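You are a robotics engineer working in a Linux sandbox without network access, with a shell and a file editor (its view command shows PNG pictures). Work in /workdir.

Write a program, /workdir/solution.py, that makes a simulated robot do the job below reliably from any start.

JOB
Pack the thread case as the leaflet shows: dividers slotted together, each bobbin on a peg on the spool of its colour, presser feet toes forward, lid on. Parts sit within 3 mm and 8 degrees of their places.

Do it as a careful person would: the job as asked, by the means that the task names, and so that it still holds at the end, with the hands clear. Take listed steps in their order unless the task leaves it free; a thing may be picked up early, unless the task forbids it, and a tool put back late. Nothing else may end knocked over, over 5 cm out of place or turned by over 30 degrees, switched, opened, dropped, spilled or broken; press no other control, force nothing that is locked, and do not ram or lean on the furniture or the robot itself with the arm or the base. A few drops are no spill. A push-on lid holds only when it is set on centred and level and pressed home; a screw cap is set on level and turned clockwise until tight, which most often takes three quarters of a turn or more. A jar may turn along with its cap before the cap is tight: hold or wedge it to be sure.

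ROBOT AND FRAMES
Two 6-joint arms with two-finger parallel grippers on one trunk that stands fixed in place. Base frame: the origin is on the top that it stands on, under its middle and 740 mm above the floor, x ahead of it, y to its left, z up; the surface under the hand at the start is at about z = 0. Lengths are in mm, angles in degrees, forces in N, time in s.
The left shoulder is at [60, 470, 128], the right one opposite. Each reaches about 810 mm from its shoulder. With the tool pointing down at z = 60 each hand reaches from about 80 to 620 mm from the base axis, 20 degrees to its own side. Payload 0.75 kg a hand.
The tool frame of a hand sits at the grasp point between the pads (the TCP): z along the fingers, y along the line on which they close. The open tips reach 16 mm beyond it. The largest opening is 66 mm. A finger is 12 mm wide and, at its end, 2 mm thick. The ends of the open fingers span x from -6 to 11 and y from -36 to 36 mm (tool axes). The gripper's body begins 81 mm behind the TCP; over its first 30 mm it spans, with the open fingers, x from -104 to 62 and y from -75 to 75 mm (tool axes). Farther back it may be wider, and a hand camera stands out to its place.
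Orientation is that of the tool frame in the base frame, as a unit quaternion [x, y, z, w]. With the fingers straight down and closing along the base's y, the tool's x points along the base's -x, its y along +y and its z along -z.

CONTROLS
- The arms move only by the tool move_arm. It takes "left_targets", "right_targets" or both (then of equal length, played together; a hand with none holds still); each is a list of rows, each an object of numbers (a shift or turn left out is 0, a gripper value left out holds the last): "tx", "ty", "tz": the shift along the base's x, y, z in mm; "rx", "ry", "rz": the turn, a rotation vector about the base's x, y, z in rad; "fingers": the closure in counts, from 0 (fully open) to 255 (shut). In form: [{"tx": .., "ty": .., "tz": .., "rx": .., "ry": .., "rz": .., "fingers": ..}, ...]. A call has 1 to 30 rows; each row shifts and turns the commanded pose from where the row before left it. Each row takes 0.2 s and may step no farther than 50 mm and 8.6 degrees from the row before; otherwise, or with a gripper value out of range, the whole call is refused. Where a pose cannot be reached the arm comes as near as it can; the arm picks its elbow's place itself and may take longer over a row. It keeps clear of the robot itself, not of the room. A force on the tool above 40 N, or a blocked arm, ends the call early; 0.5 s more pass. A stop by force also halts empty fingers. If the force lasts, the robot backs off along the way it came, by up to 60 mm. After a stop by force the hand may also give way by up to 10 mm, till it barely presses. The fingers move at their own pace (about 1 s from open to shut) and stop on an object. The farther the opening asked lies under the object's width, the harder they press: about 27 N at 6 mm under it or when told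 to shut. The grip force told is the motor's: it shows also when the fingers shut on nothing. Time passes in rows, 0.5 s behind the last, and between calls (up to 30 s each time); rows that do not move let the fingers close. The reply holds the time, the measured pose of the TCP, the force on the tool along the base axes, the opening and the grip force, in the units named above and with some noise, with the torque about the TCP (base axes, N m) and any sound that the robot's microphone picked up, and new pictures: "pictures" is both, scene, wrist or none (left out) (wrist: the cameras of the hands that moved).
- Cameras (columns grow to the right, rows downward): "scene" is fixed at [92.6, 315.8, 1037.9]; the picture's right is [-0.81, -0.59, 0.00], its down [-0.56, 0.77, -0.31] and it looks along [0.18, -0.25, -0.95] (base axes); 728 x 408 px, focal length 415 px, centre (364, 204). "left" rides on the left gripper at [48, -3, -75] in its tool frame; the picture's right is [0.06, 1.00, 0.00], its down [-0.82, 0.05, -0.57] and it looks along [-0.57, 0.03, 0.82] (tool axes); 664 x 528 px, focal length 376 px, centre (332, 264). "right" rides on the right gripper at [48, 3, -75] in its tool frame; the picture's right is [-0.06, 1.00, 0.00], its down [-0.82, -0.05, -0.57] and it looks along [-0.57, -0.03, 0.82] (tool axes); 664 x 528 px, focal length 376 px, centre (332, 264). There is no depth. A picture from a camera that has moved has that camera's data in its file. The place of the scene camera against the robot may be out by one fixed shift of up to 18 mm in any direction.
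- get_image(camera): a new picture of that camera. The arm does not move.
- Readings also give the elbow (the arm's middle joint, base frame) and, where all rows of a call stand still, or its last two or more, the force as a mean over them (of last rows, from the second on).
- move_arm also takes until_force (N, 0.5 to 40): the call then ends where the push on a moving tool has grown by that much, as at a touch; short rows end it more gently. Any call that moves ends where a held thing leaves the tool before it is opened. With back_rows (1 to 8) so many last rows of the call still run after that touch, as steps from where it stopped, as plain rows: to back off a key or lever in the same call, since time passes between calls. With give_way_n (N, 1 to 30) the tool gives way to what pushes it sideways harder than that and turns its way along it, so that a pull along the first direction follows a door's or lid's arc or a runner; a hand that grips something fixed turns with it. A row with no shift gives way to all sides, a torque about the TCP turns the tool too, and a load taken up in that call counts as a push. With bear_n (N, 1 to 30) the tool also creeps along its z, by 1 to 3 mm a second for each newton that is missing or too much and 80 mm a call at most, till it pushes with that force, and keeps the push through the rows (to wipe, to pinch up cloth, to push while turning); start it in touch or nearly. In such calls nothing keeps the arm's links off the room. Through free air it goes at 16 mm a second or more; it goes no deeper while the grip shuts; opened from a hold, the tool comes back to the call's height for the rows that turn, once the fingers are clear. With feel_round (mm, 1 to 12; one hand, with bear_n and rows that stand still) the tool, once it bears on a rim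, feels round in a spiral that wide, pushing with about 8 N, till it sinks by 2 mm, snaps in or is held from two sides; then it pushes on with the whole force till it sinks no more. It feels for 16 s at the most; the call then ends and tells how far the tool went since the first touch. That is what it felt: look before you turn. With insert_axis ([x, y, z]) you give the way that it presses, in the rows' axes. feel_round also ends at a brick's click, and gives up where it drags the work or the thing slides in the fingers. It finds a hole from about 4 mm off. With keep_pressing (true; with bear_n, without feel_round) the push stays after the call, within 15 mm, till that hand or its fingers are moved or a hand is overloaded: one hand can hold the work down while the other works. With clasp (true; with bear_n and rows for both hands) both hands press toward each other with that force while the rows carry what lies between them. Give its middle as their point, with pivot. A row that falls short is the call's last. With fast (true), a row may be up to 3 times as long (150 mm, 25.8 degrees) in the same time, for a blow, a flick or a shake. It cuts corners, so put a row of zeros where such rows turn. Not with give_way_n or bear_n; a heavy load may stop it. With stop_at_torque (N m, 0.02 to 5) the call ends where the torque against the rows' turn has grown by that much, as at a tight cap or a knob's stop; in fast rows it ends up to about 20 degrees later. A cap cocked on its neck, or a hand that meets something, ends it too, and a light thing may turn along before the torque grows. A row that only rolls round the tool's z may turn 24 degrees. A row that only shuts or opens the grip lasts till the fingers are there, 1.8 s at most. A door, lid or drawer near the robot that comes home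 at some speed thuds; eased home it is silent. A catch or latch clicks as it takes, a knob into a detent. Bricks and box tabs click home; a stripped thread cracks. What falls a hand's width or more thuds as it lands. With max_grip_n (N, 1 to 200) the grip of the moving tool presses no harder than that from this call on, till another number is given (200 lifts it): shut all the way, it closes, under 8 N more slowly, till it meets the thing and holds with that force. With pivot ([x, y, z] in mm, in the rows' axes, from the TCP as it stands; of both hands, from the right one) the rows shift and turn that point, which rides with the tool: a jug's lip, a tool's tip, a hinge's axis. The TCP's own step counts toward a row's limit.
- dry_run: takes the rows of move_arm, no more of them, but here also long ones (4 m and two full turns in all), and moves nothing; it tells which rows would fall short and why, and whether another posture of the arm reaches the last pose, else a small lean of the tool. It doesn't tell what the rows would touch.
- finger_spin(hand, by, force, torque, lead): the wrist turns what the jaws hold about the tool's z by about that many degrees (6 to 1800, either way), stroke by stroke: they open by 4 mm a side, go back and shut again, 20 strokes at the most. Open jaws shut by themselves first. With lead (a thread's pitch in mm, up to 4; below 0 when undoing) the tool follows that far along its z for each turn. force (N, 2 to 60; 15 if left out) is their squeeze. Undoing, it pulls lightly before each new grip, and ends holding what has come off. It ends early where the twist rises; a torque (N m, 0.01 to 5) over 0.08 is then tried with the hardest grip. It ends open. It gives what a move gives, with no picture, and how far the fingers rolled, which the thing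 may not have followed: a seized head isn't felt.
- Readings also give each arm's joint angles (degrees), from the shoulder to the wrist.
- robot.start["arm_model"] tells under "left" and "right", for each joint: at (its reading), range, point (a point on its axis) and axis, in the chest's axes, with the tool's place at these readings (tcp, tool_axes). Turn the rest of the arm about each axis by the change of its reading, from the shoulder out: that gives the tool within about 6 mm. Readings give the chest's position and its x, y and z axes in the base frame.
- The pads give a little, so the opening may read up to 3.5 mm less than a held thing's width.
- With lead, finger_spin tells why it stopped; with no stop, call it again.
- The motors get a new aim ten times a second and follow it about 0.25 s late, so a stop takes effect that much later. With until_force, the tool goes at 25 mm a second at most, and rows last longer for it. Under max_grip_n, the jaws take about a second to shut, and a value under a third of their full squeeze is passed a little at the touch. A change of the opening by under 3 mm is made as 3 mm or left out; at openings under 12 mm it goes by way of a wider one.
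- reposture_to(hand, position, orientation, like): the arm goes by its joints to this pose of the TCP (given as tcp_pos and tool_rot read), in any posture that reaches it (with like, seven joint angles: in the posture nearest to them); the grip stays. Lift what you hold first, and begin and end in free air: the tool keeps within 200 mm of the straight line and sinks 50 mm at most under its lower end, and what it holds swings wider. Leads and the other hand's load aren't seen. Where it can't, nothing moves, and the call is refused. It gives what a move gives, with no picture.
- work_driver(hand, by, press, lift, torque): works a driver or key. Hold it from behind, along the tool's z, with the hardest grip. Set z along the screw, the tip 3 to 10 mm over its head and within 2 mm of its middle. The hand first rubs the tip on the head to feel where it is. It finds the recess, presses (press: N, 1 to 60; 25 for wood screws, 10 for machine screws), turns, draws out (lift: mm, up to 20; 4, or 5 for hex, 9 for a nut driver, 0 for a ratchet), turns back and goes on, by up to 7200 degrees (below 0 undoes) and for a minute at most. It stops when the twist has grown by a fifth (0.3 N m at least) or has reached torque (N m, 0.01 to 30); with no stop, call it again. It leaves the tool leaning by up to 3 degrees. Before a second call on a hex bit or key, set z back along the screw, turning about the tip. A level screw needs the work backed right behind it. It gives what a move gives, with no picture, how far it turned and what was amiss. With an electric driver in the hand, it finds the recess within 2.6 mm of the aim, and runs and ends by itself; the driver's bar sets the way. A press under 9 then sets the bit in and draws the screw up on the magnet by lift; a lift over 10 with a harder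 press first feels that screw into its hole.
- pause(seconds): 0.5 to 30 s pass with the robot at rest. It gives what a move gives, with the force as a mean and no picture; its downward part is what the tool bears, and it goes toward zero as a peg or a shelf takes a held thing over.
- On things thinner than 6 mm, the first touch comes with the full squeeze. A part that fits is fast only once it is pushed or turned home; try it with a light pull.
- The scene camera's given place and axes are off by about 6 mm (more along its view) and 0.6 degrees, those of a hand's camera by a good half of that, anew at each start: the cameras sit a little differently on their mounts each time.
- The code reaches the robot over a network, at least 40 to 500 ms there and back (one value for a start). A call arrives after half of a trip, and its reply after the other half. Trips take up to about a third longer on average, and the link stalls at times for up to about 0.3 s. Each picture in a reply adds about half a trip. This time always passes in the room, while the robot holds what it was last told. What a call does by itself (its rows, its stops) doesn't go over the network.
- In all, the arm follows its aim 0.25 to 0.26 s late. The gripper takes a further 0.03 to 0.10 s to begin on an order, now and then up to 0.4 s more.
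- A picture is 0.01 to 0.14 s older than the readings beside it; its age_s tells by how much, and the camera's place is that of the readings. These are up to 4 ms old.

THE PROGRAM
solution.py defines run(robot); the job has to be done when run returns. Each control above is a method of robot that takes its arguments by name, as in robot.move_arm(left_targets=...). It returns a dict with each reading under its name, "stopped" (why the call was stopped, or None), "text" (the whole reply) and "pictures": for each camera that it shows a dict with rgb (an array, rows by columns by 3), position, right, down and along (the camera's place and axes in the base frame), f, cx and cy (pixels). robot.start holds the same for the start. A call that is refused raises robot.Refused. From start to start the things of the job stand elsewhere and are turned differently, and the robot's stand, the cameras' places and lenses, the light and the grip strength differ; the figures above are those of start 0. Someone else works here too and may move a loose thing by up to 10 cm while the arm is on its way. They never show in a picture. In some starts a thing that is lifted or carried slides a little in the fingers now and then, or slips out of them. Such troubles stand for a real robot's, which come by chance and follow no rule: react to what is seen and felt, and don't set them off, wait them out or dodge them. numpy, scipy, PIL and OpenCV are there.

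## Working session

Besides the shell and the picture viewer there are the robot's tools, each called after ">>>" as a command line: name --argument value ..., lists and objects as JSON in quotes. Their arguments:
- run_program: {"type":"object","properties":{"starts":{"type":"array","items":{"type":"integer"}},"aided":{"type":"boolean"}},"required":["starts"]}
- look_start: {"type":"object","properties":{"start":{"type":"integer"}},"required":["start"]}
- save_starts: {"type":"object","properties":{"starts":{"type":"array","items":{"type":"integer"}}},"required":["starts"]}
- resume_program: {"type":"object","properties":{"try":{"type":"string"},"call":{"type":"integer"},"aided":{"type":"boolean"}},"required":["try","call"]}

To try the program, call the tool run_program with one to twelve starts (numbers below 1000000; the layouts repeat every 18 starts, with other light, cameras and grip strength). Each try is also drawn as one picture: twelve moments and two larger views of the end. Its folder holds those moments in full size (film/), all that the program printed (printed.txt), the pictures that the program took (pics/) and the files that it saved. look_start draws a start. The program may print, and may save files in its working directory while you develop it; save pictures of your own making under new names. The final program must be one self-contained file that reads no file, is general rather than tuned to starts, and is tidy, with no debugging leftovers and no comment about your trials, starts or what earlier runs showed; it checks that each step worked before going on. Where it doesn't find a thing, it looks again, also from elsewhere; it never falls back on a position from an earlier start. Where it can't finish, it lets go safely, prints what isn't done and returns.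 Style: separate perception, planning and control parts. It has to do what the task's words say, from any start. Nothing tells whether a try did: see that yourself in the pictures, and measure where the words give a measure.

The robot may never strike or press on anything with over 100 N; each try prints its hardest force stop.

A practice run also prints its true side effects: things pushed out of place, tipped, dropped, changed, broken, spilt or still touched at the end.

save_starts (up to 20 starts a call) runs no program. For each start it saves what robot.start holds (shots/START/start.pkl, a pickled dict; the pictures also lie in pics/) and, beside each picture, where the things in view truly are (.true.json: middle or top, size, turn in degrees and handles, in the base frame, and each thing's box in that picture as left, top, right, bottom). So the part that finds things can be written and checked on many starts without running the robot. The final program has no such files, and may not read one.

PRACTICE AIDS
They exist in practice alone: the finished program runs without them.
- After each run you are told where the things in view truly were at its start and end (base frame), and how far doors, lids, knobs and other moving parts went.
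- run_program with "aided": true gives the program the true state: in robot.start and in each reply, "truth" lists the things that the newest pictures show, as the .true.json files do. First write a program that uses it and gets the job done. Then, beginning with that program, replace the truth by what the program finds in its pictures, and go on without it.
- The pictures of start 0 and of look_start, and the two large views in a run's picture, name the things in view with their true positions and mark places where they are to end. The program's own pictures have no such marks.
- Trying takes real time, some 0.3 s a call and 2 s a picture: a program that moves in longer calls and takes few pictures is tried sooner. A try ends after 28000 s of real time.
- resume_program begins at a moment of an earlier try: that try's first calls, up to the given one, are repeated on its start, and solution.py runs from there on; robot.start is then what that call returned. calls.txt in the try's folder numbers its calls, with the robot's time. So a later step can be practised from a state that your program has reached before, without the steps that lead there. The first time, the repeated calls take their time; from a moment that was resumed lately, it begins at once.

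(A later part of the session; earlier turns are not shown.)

```bash
cd /workdir/dev; cat p7_plan.py p8_hand.py
```

```text
# ============================================================================
# Planning: where a hand fits, how to hold a part, and the way there
# ============================================================================

class Setback(Exception):
    """A step did not work out; the caller looks again and tries anew."""


BITE = np.array([0, 0, 11.0])
WIDEST, SPREAD = 65.9, 12.0


def heading(position, yaw, pitch):
    """A tool pose that points down, with the fingers leaning ahead by a pitch."""
    return pose(position, spin(2, yaw) @ spin(1, 180 - pitch))


@functools.lru_cache(None)
def gripper_points(gap):
    """Points on the fingers' ends, and on the rest of the gripper, in the tool frame."""
    fingers = [lattice(((-4.9 - 0.37 * up, 4.9 + 0.2 * up), (gap / 2, gap / 2 + 1.5 + 0.45 * up), (16 - up, 16 - up)), 4 + up / 8)
               for up in range(0, 44, 4)]
    roots = lattice(((-30, 30), (gap / 2, gap / 2 + 25), (-78, -36)), 14)
    boxes = (((-38, 38), (-75, 75), (-115, -78)), ((-104, -38), (-22, 22), (-125, -81)),
             ((36, 66), (-17, 17), (-105, -70)), ((-40, 40), (-40, 40), (-250, -115)))
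    fingers = np.vstack(fingers)
    return (np.vstack([fingers, fingers * (1, -1, 1)]),
            np.vstack([roots, roots * (1, -1, 1)] + [lattice(box, 16) for box in boxes]))


@functools.lru_cache(None)
def grasps_of(grip, flips):
    """The tool poses, in a part's frame, that meet a grip."""
    poses = [heading((0, 0, 0), grip.yaw + flip, pitch) for flip in flips for pitch in np.arange(-180, 180, 7.5)]
    return np.array([pose(grip.point) @ t @ pose(-BITE) for t in poses])


class Relief:
    """How high things stand over each millimetre of the table, widened by several margins."""

    MARGINS = (0.6, 2, 4, 8, 16)
    CORNER, SIZE = np.array([-200, -800]), np.array([1100, 1600])

    def __init__(self, bodies):
        solids = sorted((apply(t, solid) for shape, t in bodies for solid in shape.solids), key=lambda solid: solid[:, 2].max())
        self.maps = np.zeros((len(self.MARGINS), *self.SIZE[::-1]), np.uint16)
        for layer, margin in zip(self.maps, self.MARGINS):
            layer[:] = 5 * margin
            for solid in solids:
                outline = cv2.convexHull(np.round((solid[:, :2] - self.CORNER) * 16).astype(np.int32))
                height = int(10 * (solid[:, 2].max() + 0.6 * margin))
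                cv2.fillConvexPoly(layer, outline, height, shift=4)
                cv2.polylines(layer, [outline], True, height, max(int(2 * margin - 1), 1), shift=4)

    def room(self, poses, points):
        """For each pose, how many of the margins the points keep."""
        placed = points.astype(np.float32) @ poses[:, :3, :3].transpose(0, 2, 1).astype(np.float32)
        placed += (poses[:, None, :3, 3] - np.r_[self.CORNER - 0.5, 0]).astype(np.float32)
        x, y = (np.clip(placed[..., i].astype(np.int32), 0, self.SIZE[i] - 1) for i in (0, 1))
        cells, heights = y * self.SIZE[0] + x, 10 * placed[..., 2]
        kept, left = np.zeros(len(poses), int), np.arange(len(poses))
        for layer in self.maps:
            left = left[(heights[left] > layer.ravel()[cells[left]]).all(1)]
            kept[left] += 1
        return kept


class Place:
    """Where a part is to rest: a pose in a parent, and the heights over it at which the part enters a close fit."""

    def __init__(self, parent, local, lips=(), skyline=0):
        self.parent, self.local, self.lips, self.depth = parent, local, lips, max(lips, default=0)
        self.hover = max(self.depth + 25, 45, skyline + 8 - self.pose[2, 3])

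    @property
    def pose(self):
        return self.parent.pose @ self.local


class Hold:
    """A way to take a part to a place: the hand, the grip, and the tool's pose in the part."""

    def __init__(self, cost, hand, grip, grasp, place):
        self.cost, self.hand, self.grip, self.grasp, self.place = cost, hand, grip, grasp, place


class Planner:
    FINGER_COSTS = np.array([(np.inf, 3, 1, 0.3, 0, 0), (10, 3, 1, 0.3, 0, 0)])
    BODY_COSTS = np.array([(np.inf, np.inf, np.inf, 4, 0.8, 0), (np.inf, np.inf, 12, 4, 0.8, 0)])
    TRAVEL_HEIGHT, RELAY_COST = 110, 9

    def __init__(self, world):
        self.world, self.shunned = world, []

    def relief(self, *but):
        return Relief([(thing.kind.shape, thing.pose) for thing in self.world.known() if thing.rides_on_table() and thing not in but])

    @contextlib.contextmanager
    def trial(self, tool):
        """Shuns a tool pose from now on, unless what is done there goes without a setback."""
        self.shunned.append(tool)
        yield
        self.shunned.pop()

    @staticmethod
    def strain(hand, tools, bend):
        """How awkward each tool pose is for an arm; infinite where it cannot be reached with the elbow bent by so much."""
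        q = hand.tool.angles(tools)
        lean = np.degrees(np.arccos(np.clip(-tools[:, 2, 2], -1, 1)))
        reached, room = hand.linkage.allows(q, bend) & (lean < 72), np.full(len(q), np.inf)
        near = reached & (np.linalg.norm(tools[:, :2, 3] - hand.linkage.shoulder[:2], axis=1) < 230)
        room[near] = [hand.linkage.base_room(angles) for angles in q[near]]
        excess = np.stack([lean / 30, (61 - q[:, 2]) / 18, (q[:, 2] - 150) / 10, (np.abs(q[:, 3]) - 60) / 60,
                           (35 - q[:, 4]) / 15, (q[:, 4] - 110) / 10, (np.abs(q[:, 5]) - 145) / 15, (18 - room) / 6,
                           (110 - hand.linkage.trunk_room(tools)) / 13])
        return np.where(reached, (np.maximum(excess, 0) ** 2).sum(0), np.inf)

    def stances(self, hand, relief, tools, gap, rise, leeway=0):
        """The cost of coming straight down on each tool pose; without a relief, for the arm alone.

        A plan is made with no leeway, so that it can be carried out with a leeway of 1.
        """
        cost = np.full(tools.shape[:-2], np.inf)
        down = tools[..., 2, 2] < -0.3
        cost[down] = np.maximum(self.strain(hand, tools[down], 15 - 5 * leeway),
                                0.7 * self.strain(hand, raised(tools[down], rise), 11 - 5 * leeway))
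        for failed in self.shunned:
            cost += 3 * np.exp(-(((tools - failed) * (2, 2, 2, 0.04)) ** 2).sum((-1, -2)))
        if relief is not None:
            for points, costs in zip(gripper_points(round(min(gap, WIDEST))), (self.FINGER_COSTS, self.BODY_COSTS)):
                usable = np.isfinite(cost)
                cost[usable] += costs[leeway, relief.room(tools[usable], points)]
        return cost

    def options(self, kind, t, relief, spread=SPREAD, rise=30):
        """For a part at a pose: the costs of all grasps (by the part's turn and the grasp) for each hand and grip."""
        flips = (0,) if kind.shape.round else (0, 180)
        return {(hand, grip): self.stances(hand, relief, t @ kind.turns[:, None] @ grasps_of(grip, flips), grip.width + spread, rise)
                for hand in self.world.hands for grip in kind.grips}

    def options_at(self, kind, place, relief):
        """The same for fitting a part into its place."""
        options = self.options(kind, place.pose, relief, 5, place.hover)
        return {(hand, grip): costs + (0 if grip.square else np.inf) for (hand, grip), costs in options.items()}

    @staticmethod
    def join(kind, takes, leaves, place):
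        """The cheapest hold that is among the options at both ends."""
        totals = {key: takes[key].min(0) + leaves[key].min(0) + key[1].cost for key in takes}
        hand, grip = key = min(totals, key=lambda key: totals[key].min())
        best = totals[key].argmin()
        grasp = grasps_of(grip, (0,) if kind.shape.round else (0, 180))[best]
        return Hold(totals[key][best], hand, grip, kind.turns[takes[key][:, best].argmin()] @ grasp, place)

    def direct(self, thing, place):
        kind, relief = thing.kind, self.relief(thing)
        return self.join(kind, self.options(kind, thing.pose, relief), self.options_at(kind, place, relief), place)

    def free_spots(self, relief, radius):
        """Bare spots of the table between the arms, those that both reach best first."""
        bare = (relief.maps[0, ::10, ::10] < 10).astype(np.uint8)
        room = 10 * cv2.distanceTransform(bare, cv2.DIST_L2, 5)[::3, ::3]
        spots = np.stack(np.meshgrid(*(np.arange(0, size, 30) for size in Relief.SIZE)), -1) + Relief.CORNER
        x, y = np.moveaxis(spots, -1, 0)
        merit = np.minimum(room - radius, 45) * 3 - np.hypot(x - 60, np.abs(y) + 470)
        usable = (room > radius + 14) & (x > 40) & (x < 520) & (np.abs(y) < 340)
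        return spots[usable][np.argsort(-merit[usable])]

    def stopovers(self, thing, relief, lying):
        """Places on the table where a part may be set down on its way."""
        kind, outline, spots, places = thing.kind, thing.kind.shape.hull[:, :2], [], []
        rests = [standing(0, 0, 0, yaw) @ rest for rest in kind.rests[:1 + 3 * lying]
                 for yaw in ([0] if kind.shape.round and tilt_of(rest) < 1 else range(0, 360, 30))]
        for spot in self.free_spots(relief, np.clip(40, outline.max(0).min(), np.linalg.norm(outline, axis=1).max())):
            if len(spots) < 14 and all(np.linalg.norm(spot - other) > 55 for other in spots):
                poses = standing(*spot) @ rests
                poses = poses[relief.room(raised(poses, 10), kind.skin) >= 4]
                places += [Place(self.world.table, t) for t in poses]
                spots += [spot] * bool(len(poses))
        return places

    def transfer(self, thing, place):
        """The hold that takes a part to its place or, if there is no good one, to a stopover."""
        kind, relief = thing.kind, self.relief(thing)
        takes, leaves = self.options(kind, thing.pose, relief), self.options_at(kind, place, relief)
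        best = self.join(kind, takes, leaves, place)
        if best.cost < self.RELAY_COST + 3:
            return best

        def via(stop, among):
            there = self.options(kind, stop.pose, among)
            first = self.join(kind, takes, there, stop)
            first.cost += self.join(kind, there, leaves, place).cost + self.RELAY_COST
            return first

        stops = self.stopovers(thing, relief, tilt_of(thing.pose) > 30)
        rough = sorted((via(stop, None) for stop in stops), key=lambda hold: hold.cost)
        return min([best] + [via(hold.place, relief) for hold in rough[:12]], key=lambda hold: hold.cost)

    def turn_at(self, hand, place, relief=None):
        """The cost of setting the held part down at a place, and its best turn there. A laden part keeps its heading."""
        turns = hand.held.kind.turns[:1 if self.world.load_of(hand.held) else None]
        tools = place.pose @ turns @ inverse(hand.held.local)
        costs = self.stances(hand, relief or self.relief(), tools, hand.gap + 5, place.hover, leeway=1)
        costs = costs + np.nan_to_num(np.abs(hand.tool.angles(tools) - hand.tool.q)[:, 5]) / 500
        return costs.min(), turns[costs.argmin()]

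    def opening(self, hand):
        """How wide the fingers can open to let go without touching the neighbours."""
        relief, tool = self.relief(*hand.held.place.parent.chain()[1:]), hand.tool.pose[None]
        gaps = np.clip(hand.gap + np.array([14, 11, 8.5, 6]), 13, WIDEST)
        return next((gap for gap in gaps if relief.room(tool, gripper_points(round(gap))[0])[0] > 1), gaps[-1])

    def refuge(self, hand):
        """The best place on the table for the held part, upright if that can be."""
        relief = self.relief()
        places = self.stopovers(hand.held, relief, hand.held.kind not in DIVIDERS)
        costs = [self.turn_at(hand, place, relief)[0] + 20 * (tilt_of(place.local) > 1) for place in places]
        if not np.isfinite(costs).any():
            raise Setback(f'there is no place to set the {hand.held.name} down')
        return places[np.argmin(costs)]

    def lookout(self, hand, tool):
        """A tool pose above and behind another, from which the open hand sees what is there."""
        steps = (25, 50), (45, 30), (15, 75), (60, 60), (35, 15), (90, 90), (55, 0)
        tools = [raised(tool, up) @ pose((0, 0, -back)) for up, back in steps]
        tools = np.array(tools + [self.within_reach(hand, self.inward(hand, each, 25)) for each in tools])
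        return tools[np.argmin(self.stances(hand, self.relief(), tools, WIDEST, 0) + 0.7 * np.arange(len(tools)))]

    def vantage(self, hand, point, distance, wish):
        """The cost of the best tool pose from which the camera sees a point clear of the fingers, and that pose."""
        ahead = hand.camera.local[:3, 3] + distance * np.array([-np.sin(0.3), 0, np.cos(0.3)])
        tools = np.array([heading(point, yaw, pitch) @ pose(-ahead) for yaw in range(0, 360, 15) for pitch in range(-15, 60, 15)])
        costs = self.stances(hand, self.relief(), tools, WIDEST, 0) + wish(tools)
        costs = costs + np.nan_to_num(np.abs(hand.tool.angles(tools) - hand.tool.q).max(1)) / 150
        return costs.min(), tools[costs.argmin()]

    @staticmethod
    def within_reach(hand, tool):
        """A pose near a tool pose that the arm's length and the ranges of its joints allow."""
        q = hand.tool.angles(hand.linkage.pulled_in(tool))
        return hand.tool.pose_at(np.clip(q, hand.linkage.low + 5, hand.linkage.high - 5))

    @staticmethod
    def inward(hand, tool, distance):
        """A tool pose shifted toward the open middle of the hand's side of the table."""
        way = (310, 200 * hand.sign) - tool[:2, 3]
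        return pose((*way * distance / max(np.linalg.norm(way), distance), 0)) @ tool

    def route(self, hand, goal, gap):
        """Joint readings for the way up, across and down to a tool pose. If need be, the way across bends inward."""
        relief, start = self.relief(), hand.tool.pose
        points = [cloud for width in {gap, hand.gap} for cloud in gripper_points(round(width))]
        points = np.vstack(points + ([apply(hand.held.local, hand.held.kind.skin)] if hand.held else []))
        lowest = [apply(t, points)[:, 2].min() for t in (start, goal)]
        near = np.linalg.norm(apply(start, points) - apply(goal, points), axis=1).max() < 110
        levels = [0] * int(near) + list(self.TRAVEL_HEIGHT + np.array([0, 25, 60, 110, 170]))
        for detour, level in itertools.product((0, 100, 200, 400), levels):
            ends = [self.within_reach(hand, raised(t, level - low)) if low < level else t for t, low in zip((start, goal), lowest)]
            corners = [hand.tool.angles(ends[0]) if lowest[0] < level else hand.tool.q, hand.tool.angles(ends[1])]
            if detour:
                corners[1:1] = [hand.tool.angles(self.within_reach(hand, self.inward(hand, end, detour))) for end in ends]
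            if np.isfinite(corners).all() and hand.linkage.allows(np.array(corners[1:]), 6).all():
                across = [q for a, b in zip(corners, corners[1:]) for q in np.linspace(a, b, int(np.abs(a - b).max() / 2) + 3)]
                room = relief.room(np.array([hand.tool.pose_at(q) for q in across]), points)
                if room.min() >= min(4, room[0], room[-1]) and room[1:].min() >= 2:
                    return (hand.line(start, ends[0], 40) if lowest[0] < level else []) + corners[1:] + \
                        (hand.line(ends[1], goal, 30) if lowest[1] < level else [])
        raise Setback(f'no clear way for the {hand.side} hand')


# ============================================================================
# Control: one arm with its gripper and camera
# ============================================================================

class Hand:
    """Moves one arm by its joints, making up for their droop and friction."""

    PLAY = np.array([0.27, 0.17, 0.39, 0.05, 0.04, 0.2])
    PLAY_BY_LOAD = np.array([0, 0.063, 0, 0, 0, 0])
    DROOP = np.array([0, 0.06, 0.19, 0, 0.09, 0])
    DROOP_BY_LOAD = np.array([0, 0.14, 0.09, 0, 0, 0])

    def __init__(self, robot, side, belief, readings):
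        self.robot, self.side, self.belief = robot, side, belief
        self.linkage = Linkage(robot.start, side)
        self.sign = 1 if side == 'left' else -1
        self.tool = belief.add(Tool(self.linkage, self.angles_in(readings)), Tool.DOUBT)
        mount = pose((46, -2.7 * self.sign, -74), spin(0, -2.41 * self.sign) @ spin(1, -35.03) @ spin(2, 90 - 4.2 * self.sign))
        self.camera = belief.add(Frame(self.tool, mount), (3.5, 3, 5.5, 0.25, 0.25, 0.25))
        self.droop, self.aim, self.held = self.DROOP.copy(), None, None
        self.read(readings)

    def angles_in(self, reply):
        """The joint angles, from the joints' and the tool's readings together."""
        told = pose(reply[self.side + '_tcp_pos'], Rotation.from_quat(reply[self.side + '_tool_rot']).as_matrix())
        q = np.delete(reply[self.side + '_joint angles'], 2)
        tool, slopes = self.linkage.tool(q), self.linkage.slopes(q)
        miss = np.r_[told[:3, 3] - tool[:3, 3], step_of(pose(rotation=told[:3, :3] @ tool[:3, :3].T))[3:]]
        return q + np.linalg.solve(slopes.T @ slopes + 6 * np.eye(6), slopes.T @ miss)

    def read(self, reply):
        self.belief.moved(self.tool, self.angles_in(reply))
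        self.gap = reply[self.side + '_finger_gap']
        self.picture = (reply.get('pictures') or {}).get(self.side)

    def hold(self, thing):
        self.held, self.linkage.payload = thing, thing.kind.mass if thing else 0.0

    def anchor(self):
        """Gives the arm a command that is known exactly, right where it stands."""
        self.aim = self.tool.q - self.droop_at(self.tool.q)
        tool = self.linkage.tool(self.aim)
        self.call(self.robot.reposture_to, hand=self.side, position=tool[:3, 3].tolist(),
                  orientation=Rotation.from_matrix(tool[:3, :3]).as_quat().tolist(), like=np.insert(self.tool.q, 2, 0).tolist())

    def droop_at(self, q):
        return self.droop + self.DROOP_BY_LOAD * self.linkage.loads(q)

    def aim_for(self, q, lead):
        aim = q - self.droop_at(q) + lead * (self.PLAY + self.PLAY_BY_LOAD * np.abs(self.linkage.loads(q)))
        aim[2] = max(aim[2], Linkage.STRAIGHT + 5)
        return aim

    def rows_between(self, aims):
        tools = [self.linkage.tool(aim) for aim in aims]
        return np.array([np.r_[b[:3, 3] - a[:3, 3], Rotation.from_matrix(b[:3, :3] @ a[:3, :3].T).as_rotvec()]
                         for a, b in zip(tools, tools[1:])])

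    def follow(self, path, gap=None, picture=False, free=True):
        """Goes through a list of joint readings. Only a free move teaches the arm its droop."""
        if not np.isfinite(path).all():
            raise Setback(f'the {self.side} arm does not reach')
        if self.aim is None:
            self.anchor()
        rows, last, lead = [], self.tool.q, np.zeros(6)
        for q in path:
            lead = np.clip(lead + (q - last) / 0.12, -1, 1)
            start, end = self.aim + np.clip(self.aim_for(last, lead) - self.aim, -1.6, 1.6), self.aim_for(q, lead)
            for count in itertools.count(max(1, int(np.abs(q - last).max() / 9))):
                leg = self.rows_between([self.aim] + list(np.linspace(start, end, count + 1)[1:]))
                if np.linalg.norm(leg[:, :3], axis=1).max() < 45 and np.linalg.norm(leg[:, 3:], axis=1).max() < 0.145:
                    break
            rows += [dict(zip(('tx', 'ty', 'tz', 'rx', 'ry', 'rz'), row.tolist())) for row in leg]
            last, self.aim = q, end
        if gap is not None:
            rows[0]['fingers'] = self.counts(gap)
        far = np.abs(last - self.tool.q).max() > 15
        self.send(rows + [{}], picture)
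        if free:
            self.droop += (self.tool.q - last) * (0.5 if far else 0.25)

    def send(self, rows, picture=False, **options):
        for first in range(0, len(rows), 30):
            wanted = 'wrist' if picture and first + 30 >= len(rows) else 'none'
            self.call(self.robot.move_arm, **{self.side + '_targets': rows[first:first + 30]}, pictures=wanted, **options)

    def call(self, control, **arguments):
        try:
            reply = control(**arguments)
            self.read(reply)
            trouble = reply['stopped'] or 'out of reach' in reply['text'] and 'out of reach'
        except self.robot.Refused as refusal:
            trouble = str(refusal)
        if trouble:
            self.aim = None
            raise Setback(f'the {self.side} arm stopped: {trouble}')

    def line(self, start, goal, spacing):
        """Joint readings along the straight way between two poses of the fingers."""
        step = step_of(inverse(start) @ goal)
        count = int(max(np.linalg.norm(step[:3]), 4 * np.linalg.norm(step[3:])) / spacing) + 1
        path = [self.tool.angles(start @ nudge(step * share)) for share in np.arange(1, count + 1) / count]
        if not self.linkage.allows(np.array(path), 3).all():
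            raise Setback(f'the {self.side} arm does not reach')
        return path

    def glide(self, goal, spacing=12, **options):
        self.follow(self.line(self.tool.pose, goal, spacing), **options)

    def trace(self, tools):
        """Goes through tool poses at which the held part may touch."""
        self.follow([self.tool.angles(tool) for tool in tools], free=False)

    def settle(self, goal, points, within, upward=0.4):
        """Small moves till some points of the tool are where the goal has them. A nearly right wrist is left alone."""
        for _ in range(3):
            now = self.tool.pose
            miss = apply(goal, points) - apply(now, points)
            if np.linalg.norm(miss * (1, 1, upward), axis=1).max() < within:
                return
            turn = step_of(pose(rotation=goal[:3, :3] @ now[:3, :3].T))[3:]
            if np.linalg.norm(turn[:2]) > 0.9:
                self.glide(goal)
                continue
            slopes = (carry_step(pose(now[:3, 3] - apply(now, points.mean(0)))) @ self.linkage.slopes(self.tool.q))[[0, 1, 2, 5]]
            step = np.linalg.solve(slopes[:, [0, 1, 2, 5]], np.r_[miss.mean(0), turn[2]])
            self.follow([self.tool.q + np.insert(step, 3, (0, 0))])

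    def counts(self, gap):
        return float(np.clip(255 * (1 - gap / WIDEST), 0, 255))

    def open(self, gap):
        """Stops pressing, so that the fingers do not spring off what they hold, and opens them."""
        self.hold(None)
        self.follow([self.tool.q], free=False)
        self.send([{'fingers': self.counts(gap)}, {}])

    def shut(self, force):
        self.send([{'fingers': 255}, {}], max_grip_n=force)

    def snap(self):
        self.picture = self.robot.get_image(camera=self.side)['pictures'][self.side]
```

```bash
cd /workdir/dev; cat p6_world.py
```

```text
# ============================================================================
# Perception: the things on the table
# ============================================================================

class Thing(Frame):
    """A part, holder or fixture. Its parent is the table, the thing that carries it, or a tool."""

    def __init__(self, name, kind):
        self.name, self.kind, self.parent, self.local = name, kind, None, None
        self.lost, self.elusive, self.handled, self.place = True, False, False, None

    def chain(self):
        """The things that carry this one, the lowest first, and then itself."""
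        return [*self.parent.chain(), self] if isinstance(self.parent, Thing) else [self]

    def rides_on(self, other):
        return other in self.chain()

    def rides_on_table(self):
        return not isinstance(self.chain()[0].parent, Tool)

    def seated(self):
        """Whether the thing stands in its place, more or less."""
        return bool(self.place) and self.parent is self.place.parent and tilt_of(self.local) < 10 \
            and np.linalg.norm((self.local - self.place.local)[:3, 3]) < (4 if self.kind.captive else 12)

    def ideal(self):
        """The pose that the thing would have if it and all that carries it were exactly in place."""
        return self.place.parent.ideal() @ self.place.local if self.place else self.pose

    def cover(self):
        """What of the thing hides others. The glass of the lid, once that has been lifted, is looked through."""
        return self.kind.mark if self.handled else self.kind.shape

    def level(self):
        """A frame with upright axes at the thing's middle, in the thing's own frame."""
        return pose(self.kind.shape.middle, self.pose[:3, :3].T)

    def slack(self):
        """How the thing may have shifted unseen: a doubt, and the pose in the thing that it is about."""
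        turn = min(300 / self.kind.shape.radius, 9)
        if isinstance(self.parent, Tool):
            return (2.5, 0.3, 3.5, 1, turn + 3, 1), inverse(self.local) @ pose(BITE)
        if self.seated() and self.kind is LID:
            return (3, 3, 2, 1.5, 1.5, 1.5), self.level()
        tightness = 12 if self.seated() and self.kind.captive else 2 if isinstance(self.parent, Thing) else 1
        return np.array([6, 6, 0.2, 0.2, 0.2, turn]) / tightness, self.level()


class Sighting:
    """Where a thing may be: how well it matches there, what it rests on, and its pose on the table."""

    def __init__(self, score, parent, t):
        self.score, self.parent, self.pose = score, parent, t


class Probe:
    """Compares one view with one thing, at poses in the camera's frame."""

    def __init__(self, world, view, thing):
        self.world, self.view, self.thing, self.shape = world, view, thing, thing.kind.shape
        self.up, self.others = world.table_in(view)[:3, 2], world.bodies(view.camera, thing)
        self.guess, self.cov = world.belief.guess(view.camera, thing)
        self.doubt = np.sqrt(np.trace(self.cov[:3, :3]) / 2)
        self.slack, self.about = thing.slack()

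    def in_view(self):
        return self.view.shows(apply(self.guess, self.thing.kind.skin)).mean() >= np.clip((self.doubt - 2) / 8, 0.02, 0.6)

    def fitted(self, start, loose=False):
        spread = carry_step(self.about) * self.slack * loose
        return fit_edges(self.view, lambda t: visible_edges(self.view, self.shape, t, self.others, self.up),
                         start, 2 * self.cov + spread @ spread.T)

    def colours(self, t):
        return Stencil(self.view, [(self.shape, np.eye(4))], t, self.up, self.others, 900).scores(t[None])[:, 0]

    def off_colour(self):
        """Whether the thing may look quite unlike itself: in the fingers' shadow, behind the glass, or as gold in a glare."""
        return not self.thing.rides_on_table() or any(other.kind is LID and other.handled for other in self.world.things) \
            or self.thing.kind is FEET['gold'] and unit(self.guess[:3, 3]) @ self.up < -0.9

    def slid(self, reach, yaws):
        """The pose, within a reach on the table, at which the colours of the thing and its load match best."""
        world, table = self.world, self.world.table_in(self.view)
        now = inverse(world.table.pose) @ self.thing.pose
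        footing = standing(*now[:2, 3])
        group = [(body, inverse(footing) @ now @ t) for body, t in [(self.shape, np.eye(4))] + world.load_of(self.thing)]
        held = [(other.cover(), inverse(world.table.pose) @ other.pose) for other in world.known() if not other.rides_on_table()]
        return table @ slide(self.view, table, group, footing, reach, yaws, held).pose @ group[0][1]

    def nearest(self):
        """The fit where the thing is believed to be. In great doubt, the best of several from where its colours are."""
        if self.doubt < 6 or not self.thing.rides_on_table():
            return self.fitted(self.guess)
        self.guess = self.slid(2.5 * self.doubt, [0])
        fits = [self.fitted(self.guess @ standing(0, 0, 0, yaw)) for yaw in ((0, -4, 4) if self.thing.kind.long else [0])]
        fits += [self.fitted(fit.pose) for fit in fits if fit and self.thing.kind.long]
        return max(filter(None, fits), key=lambda fit: fit.match, default=None)

    def shifted(self, near):
        """A clearly better fit within the thing's slack, if there is one. A held part may have swung far about the pads."""
        match, weight = self.colours(near.pose)
        if self.thing.seated() and self.thing.kind is not LID and weight < 5:
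            return None
        swings = np.multiply((0, -1.2, 1.2, -2.4, 2.4), self.slack[4]) if isinstance(self.thing.parent, Tool) else [0]
        starts = [self.guess @ self.about @ pose(rotation=spin(1, swing)) @ inverse(self.about) for swing in swings]
        best, bar = None, 2 * match + (0.6 if len(swings) > 1 else 0.4)
        for fit in filter(None, (self.fitted(start, True) for start in starts)):
            vote = favour(self.view, self.shape, near.pose, fit.pose, self.up, self.others)
            if vote is not None:
                merit = vote + 3 * np.log(fit.support / near.support) + 2 * self.colours(fit.pose)[0]
                best, bar = (fit, merit) if merit > bar else (best, bar)
        return best

    def outdone(self, fit, match):
        """Whether a large thing, which partly fits where it was even after a long shift, fits better farther off."""
        if not self.thing.kind.long or self.thing.parent is not self.world.table:
            return False
        far = self.fitted(self.slid(110, (-20, 0, 20)), True)
        return bool(far) and far.count > fit.count / 2 and np.abs(apply(far.pose - fit.pose, self.shape.hull)).max() > 8 \
            and far.match > fit.match and far.match + self.colours(far.pose)[0] > fit.match + match + 0.1


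class World:
    """Keeps the belief about all things up to date with the pictures."""

    RESTING = (0.15, 0.3, 0.3)
    SURE, CONFIRMED, PASSABLE, LIKELY = 0.72, 0.55, 0.45, 0.3
    PLAIN_LABEL = 12

    def __init__(self, belief, hands):
        self.belief, self.hands, self.things = belief, hands, []
        self.table = belief.add(Frame(None, np.eye(4)), (0.001, 0.001, 1.5, 0.1, 0.1, 0.001))
        self.overhead, self.finger_fits, self.false_leads = None, {hand: 0 for hand in hands}, []
        self.wall = Thing('wall', BACK_WALL)
        self.set(Thing('pole', POLE), self.table, standing(-8, 0), 0.1, 0.1)
        for hand in hands:
            self.set(Thing('arm base', ARM_BASE), self.table, standing(*hand.linkage.shoulder[:2]), 0.1, 0.1)

    # -- the things -----------------------------------------------------------

    def set(self, thing, parent, local, mm, degrees, resting=RESTING):
        """Takes a thing to rest at a pose, with a doubt about its place and heading."""
        thing.parent, thing.local, thing.lost = parent, local, False
        self.belief.put(thing, parent, local, (mm, mm, *resting, degrees), thing.level())
        if thing not in self.things:
            shape = thing.kind.shape
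            twins = [other for other in self.things if other.kind.shape.radius == shape.radius]
            thing.scale = twins[0].scale if twins else self.belief.add(Scale((0, 0, 0.8 * shape.height)), [0.3 + 15 / shape.radius])
            self.things.append(thing)

    def known(self):
        lost = [thing for thing in self.things if thing.lost]
        return [thing for thing in self.things if not any(thing.rides_on(other) for other in lost)]

    def load_of(self, thing):
        """What a thing carries, as bodies in its frame."""
        riders = [other for other in self.things if other is not thing and other.rides_on(thing) and not other.lost]
        return [(other.cover(), inverse(thing.pose) @ other.pose) for other in riders if other is not self.wall]

    def bodies(self, frame, but=None):
        """Shape and pose in a frame of each thing that can hide another."""
        base = inverse(frame.pose)
        return [(thing.cover(), base @ thing.pose) for thing in self.known() if thing is not but]

    def jostled(self, thing):
        """A thing that was touched may have given way a little, and so may what it rests on."""
        if isinstance(thing, Thing):
            slack, about = thing.slack()
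            self.belief.loosen(thing, np.divide(slack, 8 if thing.parent is self.table else 4), about)
            self.jostled(thing.parent)

    def take_up(self, hand, thing, grasp):
        """The pads centre and square a part; along them it stays where it was."""
        bite = pose(BITE)
        off = step_of(inverse(hand.tool.pose @ bite) @ thing.pose @ grasp @ bite) * (1, 0, 1, 0, 1, 0)
        local = bite @ nudge(off) @ inverse(grasp @ bite)
        self.belief.put(thing, hand.tool, local, (0.6, 0.3, 0.6, 0.8, 1.2, 0.8), inverse(local) @ bite)
        hand.hold(thing)
        thing.handled = True

    def set_down(self, thing, parent, seat):
        """A held part comes to rest near a seat, as far off it as it is now and the seat allows."""
        play = 0.5 if thing.kind.captive and parent is not self.table else 4
        off = apply(inverse(parent.pose) @ thing.pose - seat, thing.kind.sole).mean(0)
        self.set(thing, parent, standing(*np.clip(off[:2], -play, play)) @ seat, min(play, 1), min(2 * play, 2), (0.35, 0.2, 0.2))

    def square_up(self, thing):
        """Of the frames that a symmetric part can be given, takes the one that lines up with its place."""
        if not self.load_of(thing):
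            self.belief.turn(thing, max(thing.kind.turns, key=lambda turn: np.trace(inverse(thing.place.local) @ thing.local @ turn)))

    # -- views ----------------------------------------------------------------

    def table_in(self, view):
        return inverse(view.camera.pose) @ self.table.pose

    def balanced(self, view):
        table = self.table_in(view)
        pixels = np.argwhere(view.free[::BALANCE_GRID, ::BALANCE_GRID])[:, ::-1] * float(BALANCE_GRID)
        eye, rays = inverse(table)[:3, 3], view.rays(pixels) @ table[:3, :3]
        x, y, _ = (eye + rays * eye[2] / np.maximum(-rays[:, 2:], 1e-3)).T
        pixels = pixels[(x > AREA[0][0]) & (x < AREA[0][1]) & (np.abs(y) < 560)]
        if len(pixels) > 20:
            balance(view, self.bodies(view.camera), table[:3, 2], pixels)
        return view

    def hand_view(self, hand):
        """The hand's newest picture. The first ones also tell how the camera sits, by the fingers in them."""
        view = View(hand.picture, hand.camera)
        if self.finger_fits[hand] < 4 and hand.gap > 60:
            self.finger_fits[hand] += 1
            fit = fit_edges(view, lambda t: finger_edges(hand.gap), *self.belief.guess(hand.camera, hand.tool))
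            self.belief.observe(hand.camera, hand.tool, fit)
        hide_fingers(view, hand.camera.local, hand.gap)
        return self.balanced(view)

    def overhead_view(self, picture):
        if self.overhead is None:
            axes = Rotation.from_matrix(np.array([picture['right'], picture['down'], picture['along']]).T).as_matrix()
            self.overhead = self.belief.add(Frame(None, pose(picture['position'], axes)), (9, 9, 12, 0.5, 0.5, 0.5))
        view = View(picture, self.overhead)
        for hand in self.hands:
            tool, joints, _ = hand.linkage.frames(hand.tool.q)
            chain = apply(inverse(self.overhead.pose), [*joints[1:4], apply(tool, (-10, 0, -100)), tool[:3, 3]])
            for a, b, width in zip(chain, chain[1:], (130, 110, 130, 120)):
                ends = np.round(view.project(np.array([a, b]))).astype(int)
                cv2.line(view.free, *map(tuple, ends.tolist()), 0, int(width * view.f / a[2]))
        return self.balanced(view)

    def kept(self, view):
        """Gives a view a frame of its own, so that it stays true when the hand moves on."""
        view.camera = self.belief.add(Frame(view.camera, np.eye(4)), np.zeros(6))
        self.belief.attach(view.camera, None)
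        return view

    def discard(self, views):
        for view in views:
            if view.camera is not self.overhead:
                self.belief.remove(view.camera)

    # -- measuring ------------------------------------------------------------

    def measure(self, view, thing, loose=False, wary=False, least=0):
        """Refines a thing's pose with a view. True if it is there, False if it is not, None if the view cannot tell.

        A loose thing may have shifted since it was last seen; if wary, such a shift is not followed and gives False.
        """
        probe = Probe(self, view, thing)
        if not probe.in_view():
            return None
        near = probe.nearest()
        fit = loose and near and probe.shifted(near) or near
        shifted = fit is not near
        match, weight = probe.colours(fit.pose if fit else probe.guess)
        if probe.off_colour():
            match = max(match, 0.05)
        least = max(least, np.clip(probe.doubt / 12, 0.2, 0.55) + (0.15 if shifted else -0.2 * thing.seated()))
        if not fit or fit.match < 0.13 or match + fit.match < least:
            return False if weight > (6 if thing.seated() else 2) else None
        if shifted and wary or loose and probe.outdone(fit, match):
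            return False
        if shifted:
            self.belief.loosen(thing, *thing.slack())
        self.belief.observe(view.camera, thing, fit)
        return True

    def face_case(self, case, views):
        """Turns the case's frame so that its label is in front. Gives how clearly the views tell."""
        along = np.r_[np.linspace(-30, 30, 20), np.linspace(-90, -45, 10), np.linspace(45, 90, 10)]
        strip, evidence = np.c_[along, np.full(40, -69), np.full(40, 12)], 0
        for view, side in itertools.product(views, (1, -1)):
            t = inverse(view.camera.pose) @ case.pose @ standing(0, 0, 0, 90 - 90 * side)
            seen = apply(t, strip)
            shown = view.shows(seen) & (cast_all(self.bodies(view.camera, case), seen / seen[:, 2:])[0] > seen[:, 2])
            height = 16 * view.f / seen[10, 2] * (t[:3, 1] @ unit(seen[10]))
            if shown[:20].sum() > 8 and shown[20:].sum() > 4 and height > 3:
                light = view.tones(seen)[:, 2]
                contrast = np.median(light[:20][shown[:20]]) - np.median(light[20:][shown[20:]])
                evidence += side * np.clip(contrast / 0.3 - 1, -1, 1) * (height - 3)
        if evidence < 0:
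            self.belief.turn(case, standing(0, 0, 0, 180))
        return abs(evidence)

    # -- searching ------------------------------------------------------------

    def support(self, xy):
        """What lies under a point of the table, and the height of its top there."""
        best = self.table, 0.0
        for thing in self.known():
            if thing.kind in (CASE, RACK, BOBBIN_STRIP, PEG_STRIP):
                t = inverse(thing.pose) @ self.table.pose
                height = 200 - thing.kind.shape.cast(apply(t, (*xy, 200)), -t[None, :3, 2])[0][0]
                best = (thing, height) if height > best[1] else best
        return best

    def vacant(self, points, kind):
        """Which points over the table are not taken by a known thing; a small part may be in the case or under the glass."""
        free = np.ones(points.shape[:-1], bool)
        for thing in self.known():
            shape = thing.kind.shape
            if thing.rides_on_table() and (thing.kind not in (CASE, LID) or kind.long):
                local = apply(inverse(thing.pose) @ self.table.pose, np.insert(points[..., :2], 2, 10, -1))
                low, high = shape.hull.min(0) - (2, 2, 90), shape.hull.max(0) + (2, 2, 90)
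                inside = ((local > low) & (local < high)).all(-1)
                if tilt_of(thing.pose) > 30:
                    inside &= np.linalg.norm(local - shape.middle, axis=-1) < shape.radius
                elif shape.round:
                    inside &= np.linalg.norm(local[..., :2], axis=-1) < high[0]
                free &= ~inside
        for other, spot in self.false_leads:
            free &= (other is not kind) | (np.linalg.norm(points[..., :2] - spot, axis=-1) > 15)
        return free

    def seats_for(self, thing):
        """The empty seats of the holders that take a thing, with the one it was last in and the one it belongs in."""
        seats = [(holder, seat) for holder in self.things for holder_kind, poses, kinds in SEATS
                 if holder.kind is holder_kind and thing.kind in kinds for seat in poses]
        seats += [(at.parent, at.local) for at in (thing, thing.place) if at and thing.handled]
        return [(holder, seat) for holder, seat in seats if holder in self.known()
                and not any(other.parent is holder and np.abs(other.local - seat).max() < 9 for other in self.known())]

    def sightings(self, thing, views, rests, load, near):
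        """Where a thing may be, in a seat or on the table in one of some rests."""
        views, others, found = [(view, self.table_in(view)) for view in views], self.bodies(self.table), []
        kind = thing.kind
        group = [(kind.shape, np.eye(4)), *load]

        def close(points):
            return near is None or np.linalg.norm(points[..., :2] - near, axis=-1) < kind.shape.radius + 15

        for holder, seat in self.seats_for(thing):
            t = inverse(self.table.pose) @ holder.pose @ seat
            if close(t[:3, 3]):
                found.append((holder, sight(views, group, t, 7 * kind.shape.round, [0], others), np.eye(4)))
                found[-1][1].score += 0.12 * (thing.seated() and holder is thing.parent)
        solid, clear = ([body for body in others if (body[0] is CASE.shape) == hollow] for hollow in (False, True))
        leads = spots(views, kind.mark, 20 if near is None else 4, lambda points: self.vacant(points, kind) & close(points), solid, clear)
        for rank, xy in enumerate(leads):
            if any(match.score > 1 - 0.06 * rank for _, match, _ in found if match.score > 0.4):
                break
            parent, height = self.support(xy)
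            for rest in rests:
                period = 360 if load or tilt_of(rest) > 1 else 1 if kind.shape.round else 360 / len(kind.turns)
                match = sight(views, [(shape, rest @ t) for shape, t in group], standing(*xy, height),
                              0.4 * kind.mark.radius + 2, np.arange(0, period, 20), others)
                if self.vacant(apply(match.pose @ rest, kind.shape.middle), kind):
                    found.append((parent, match, rest))
        found = sorted(found, key=lambda each: -each[1].score)[:8]
        return [Sighting(match.score + outline_match(match, kind.shape, rest, others) - 0.08 * (tilt_of(rest) > 1), parent, match.pose @ rest)
                for parent, match, rest in found if match.score > 0.05]

    def adopt(self, thing, sighting, views):
        """Takes a sighting for true and refines it with the views, the nearest first."""
        views = sorted(views, key=lambda view: np.linalg.norm(view.camera.pose[:3, 3] - sighting.pose[:3, 3]))
        unsure = np.sqrt(np.trace(self.belief.guess(None, views[0].camera)[1][:3, :3])) > 12
        local = inverse(sighting.parent.pose) @ self.table.pose @ sighting.pose
        self.set(thing, sighting.parent, local, 20 if unsure else 2.5 + thing.kind.shape.radius / 40, 4)
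        for view in views[:8]:
            self.measure(view, thing)

    def find(self, thing, views, least=LIKELY, near=None, last_seen=None):
        """Looks for a lost thing, anywhere or only near a spot. Gives how well it matched, or 0 if it stays lost.

        Far from where it was last seen, it has to match better.
        """
        kind, loads = thing.kind, [self.load_of(thing)] if thing in self.things else thing.kind.loads
        found = [sighting for load in loads for sighting in self.sightings(thing, views, kind.rests[:1], load, near)]
        if len(kind.rests) > 1 and all(sighting.score < self.SURE + 0.15 for sighting in found):
            found += self.sightings(thing, views, kind.rests[1:], [], near)
        for sighting in found if last_seen is not None else []:
            sighting.score -= np.clip((np.linalg.norm(sighting.pose[:3, 3] - last_seen) - 130) / 600, 0, 0.25)
        best = max(found, key=lambda sighting: sighting.score, default=None)
        if best is None or best.score < least:
            return 0
        self.adopt(thing, best, views)
        return best.score

    def find_leaflet(self, leaflet, views):
        """The board stands beyond the things, before the wall, and faces the robot."""
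        t = standing(540, 0, 0, -90)
        for span, ticks, turn in ((180, 25, 0), (12, 5, 3), (6, 5, 2), (3, 3, 1), (1.5, 3, 0.5)):
            poses = t @ planar_steps(span, ticks, turn)
            t = poses[np.argmax(sum(print_match(view, self.table_in(view) @ poses) for view in views))]
        self.set(leaflet, self.table, t, 0.1, 0.1)
        self.set(self.wall, leaflet, np.eye(4), 0.1, 0.1)
```

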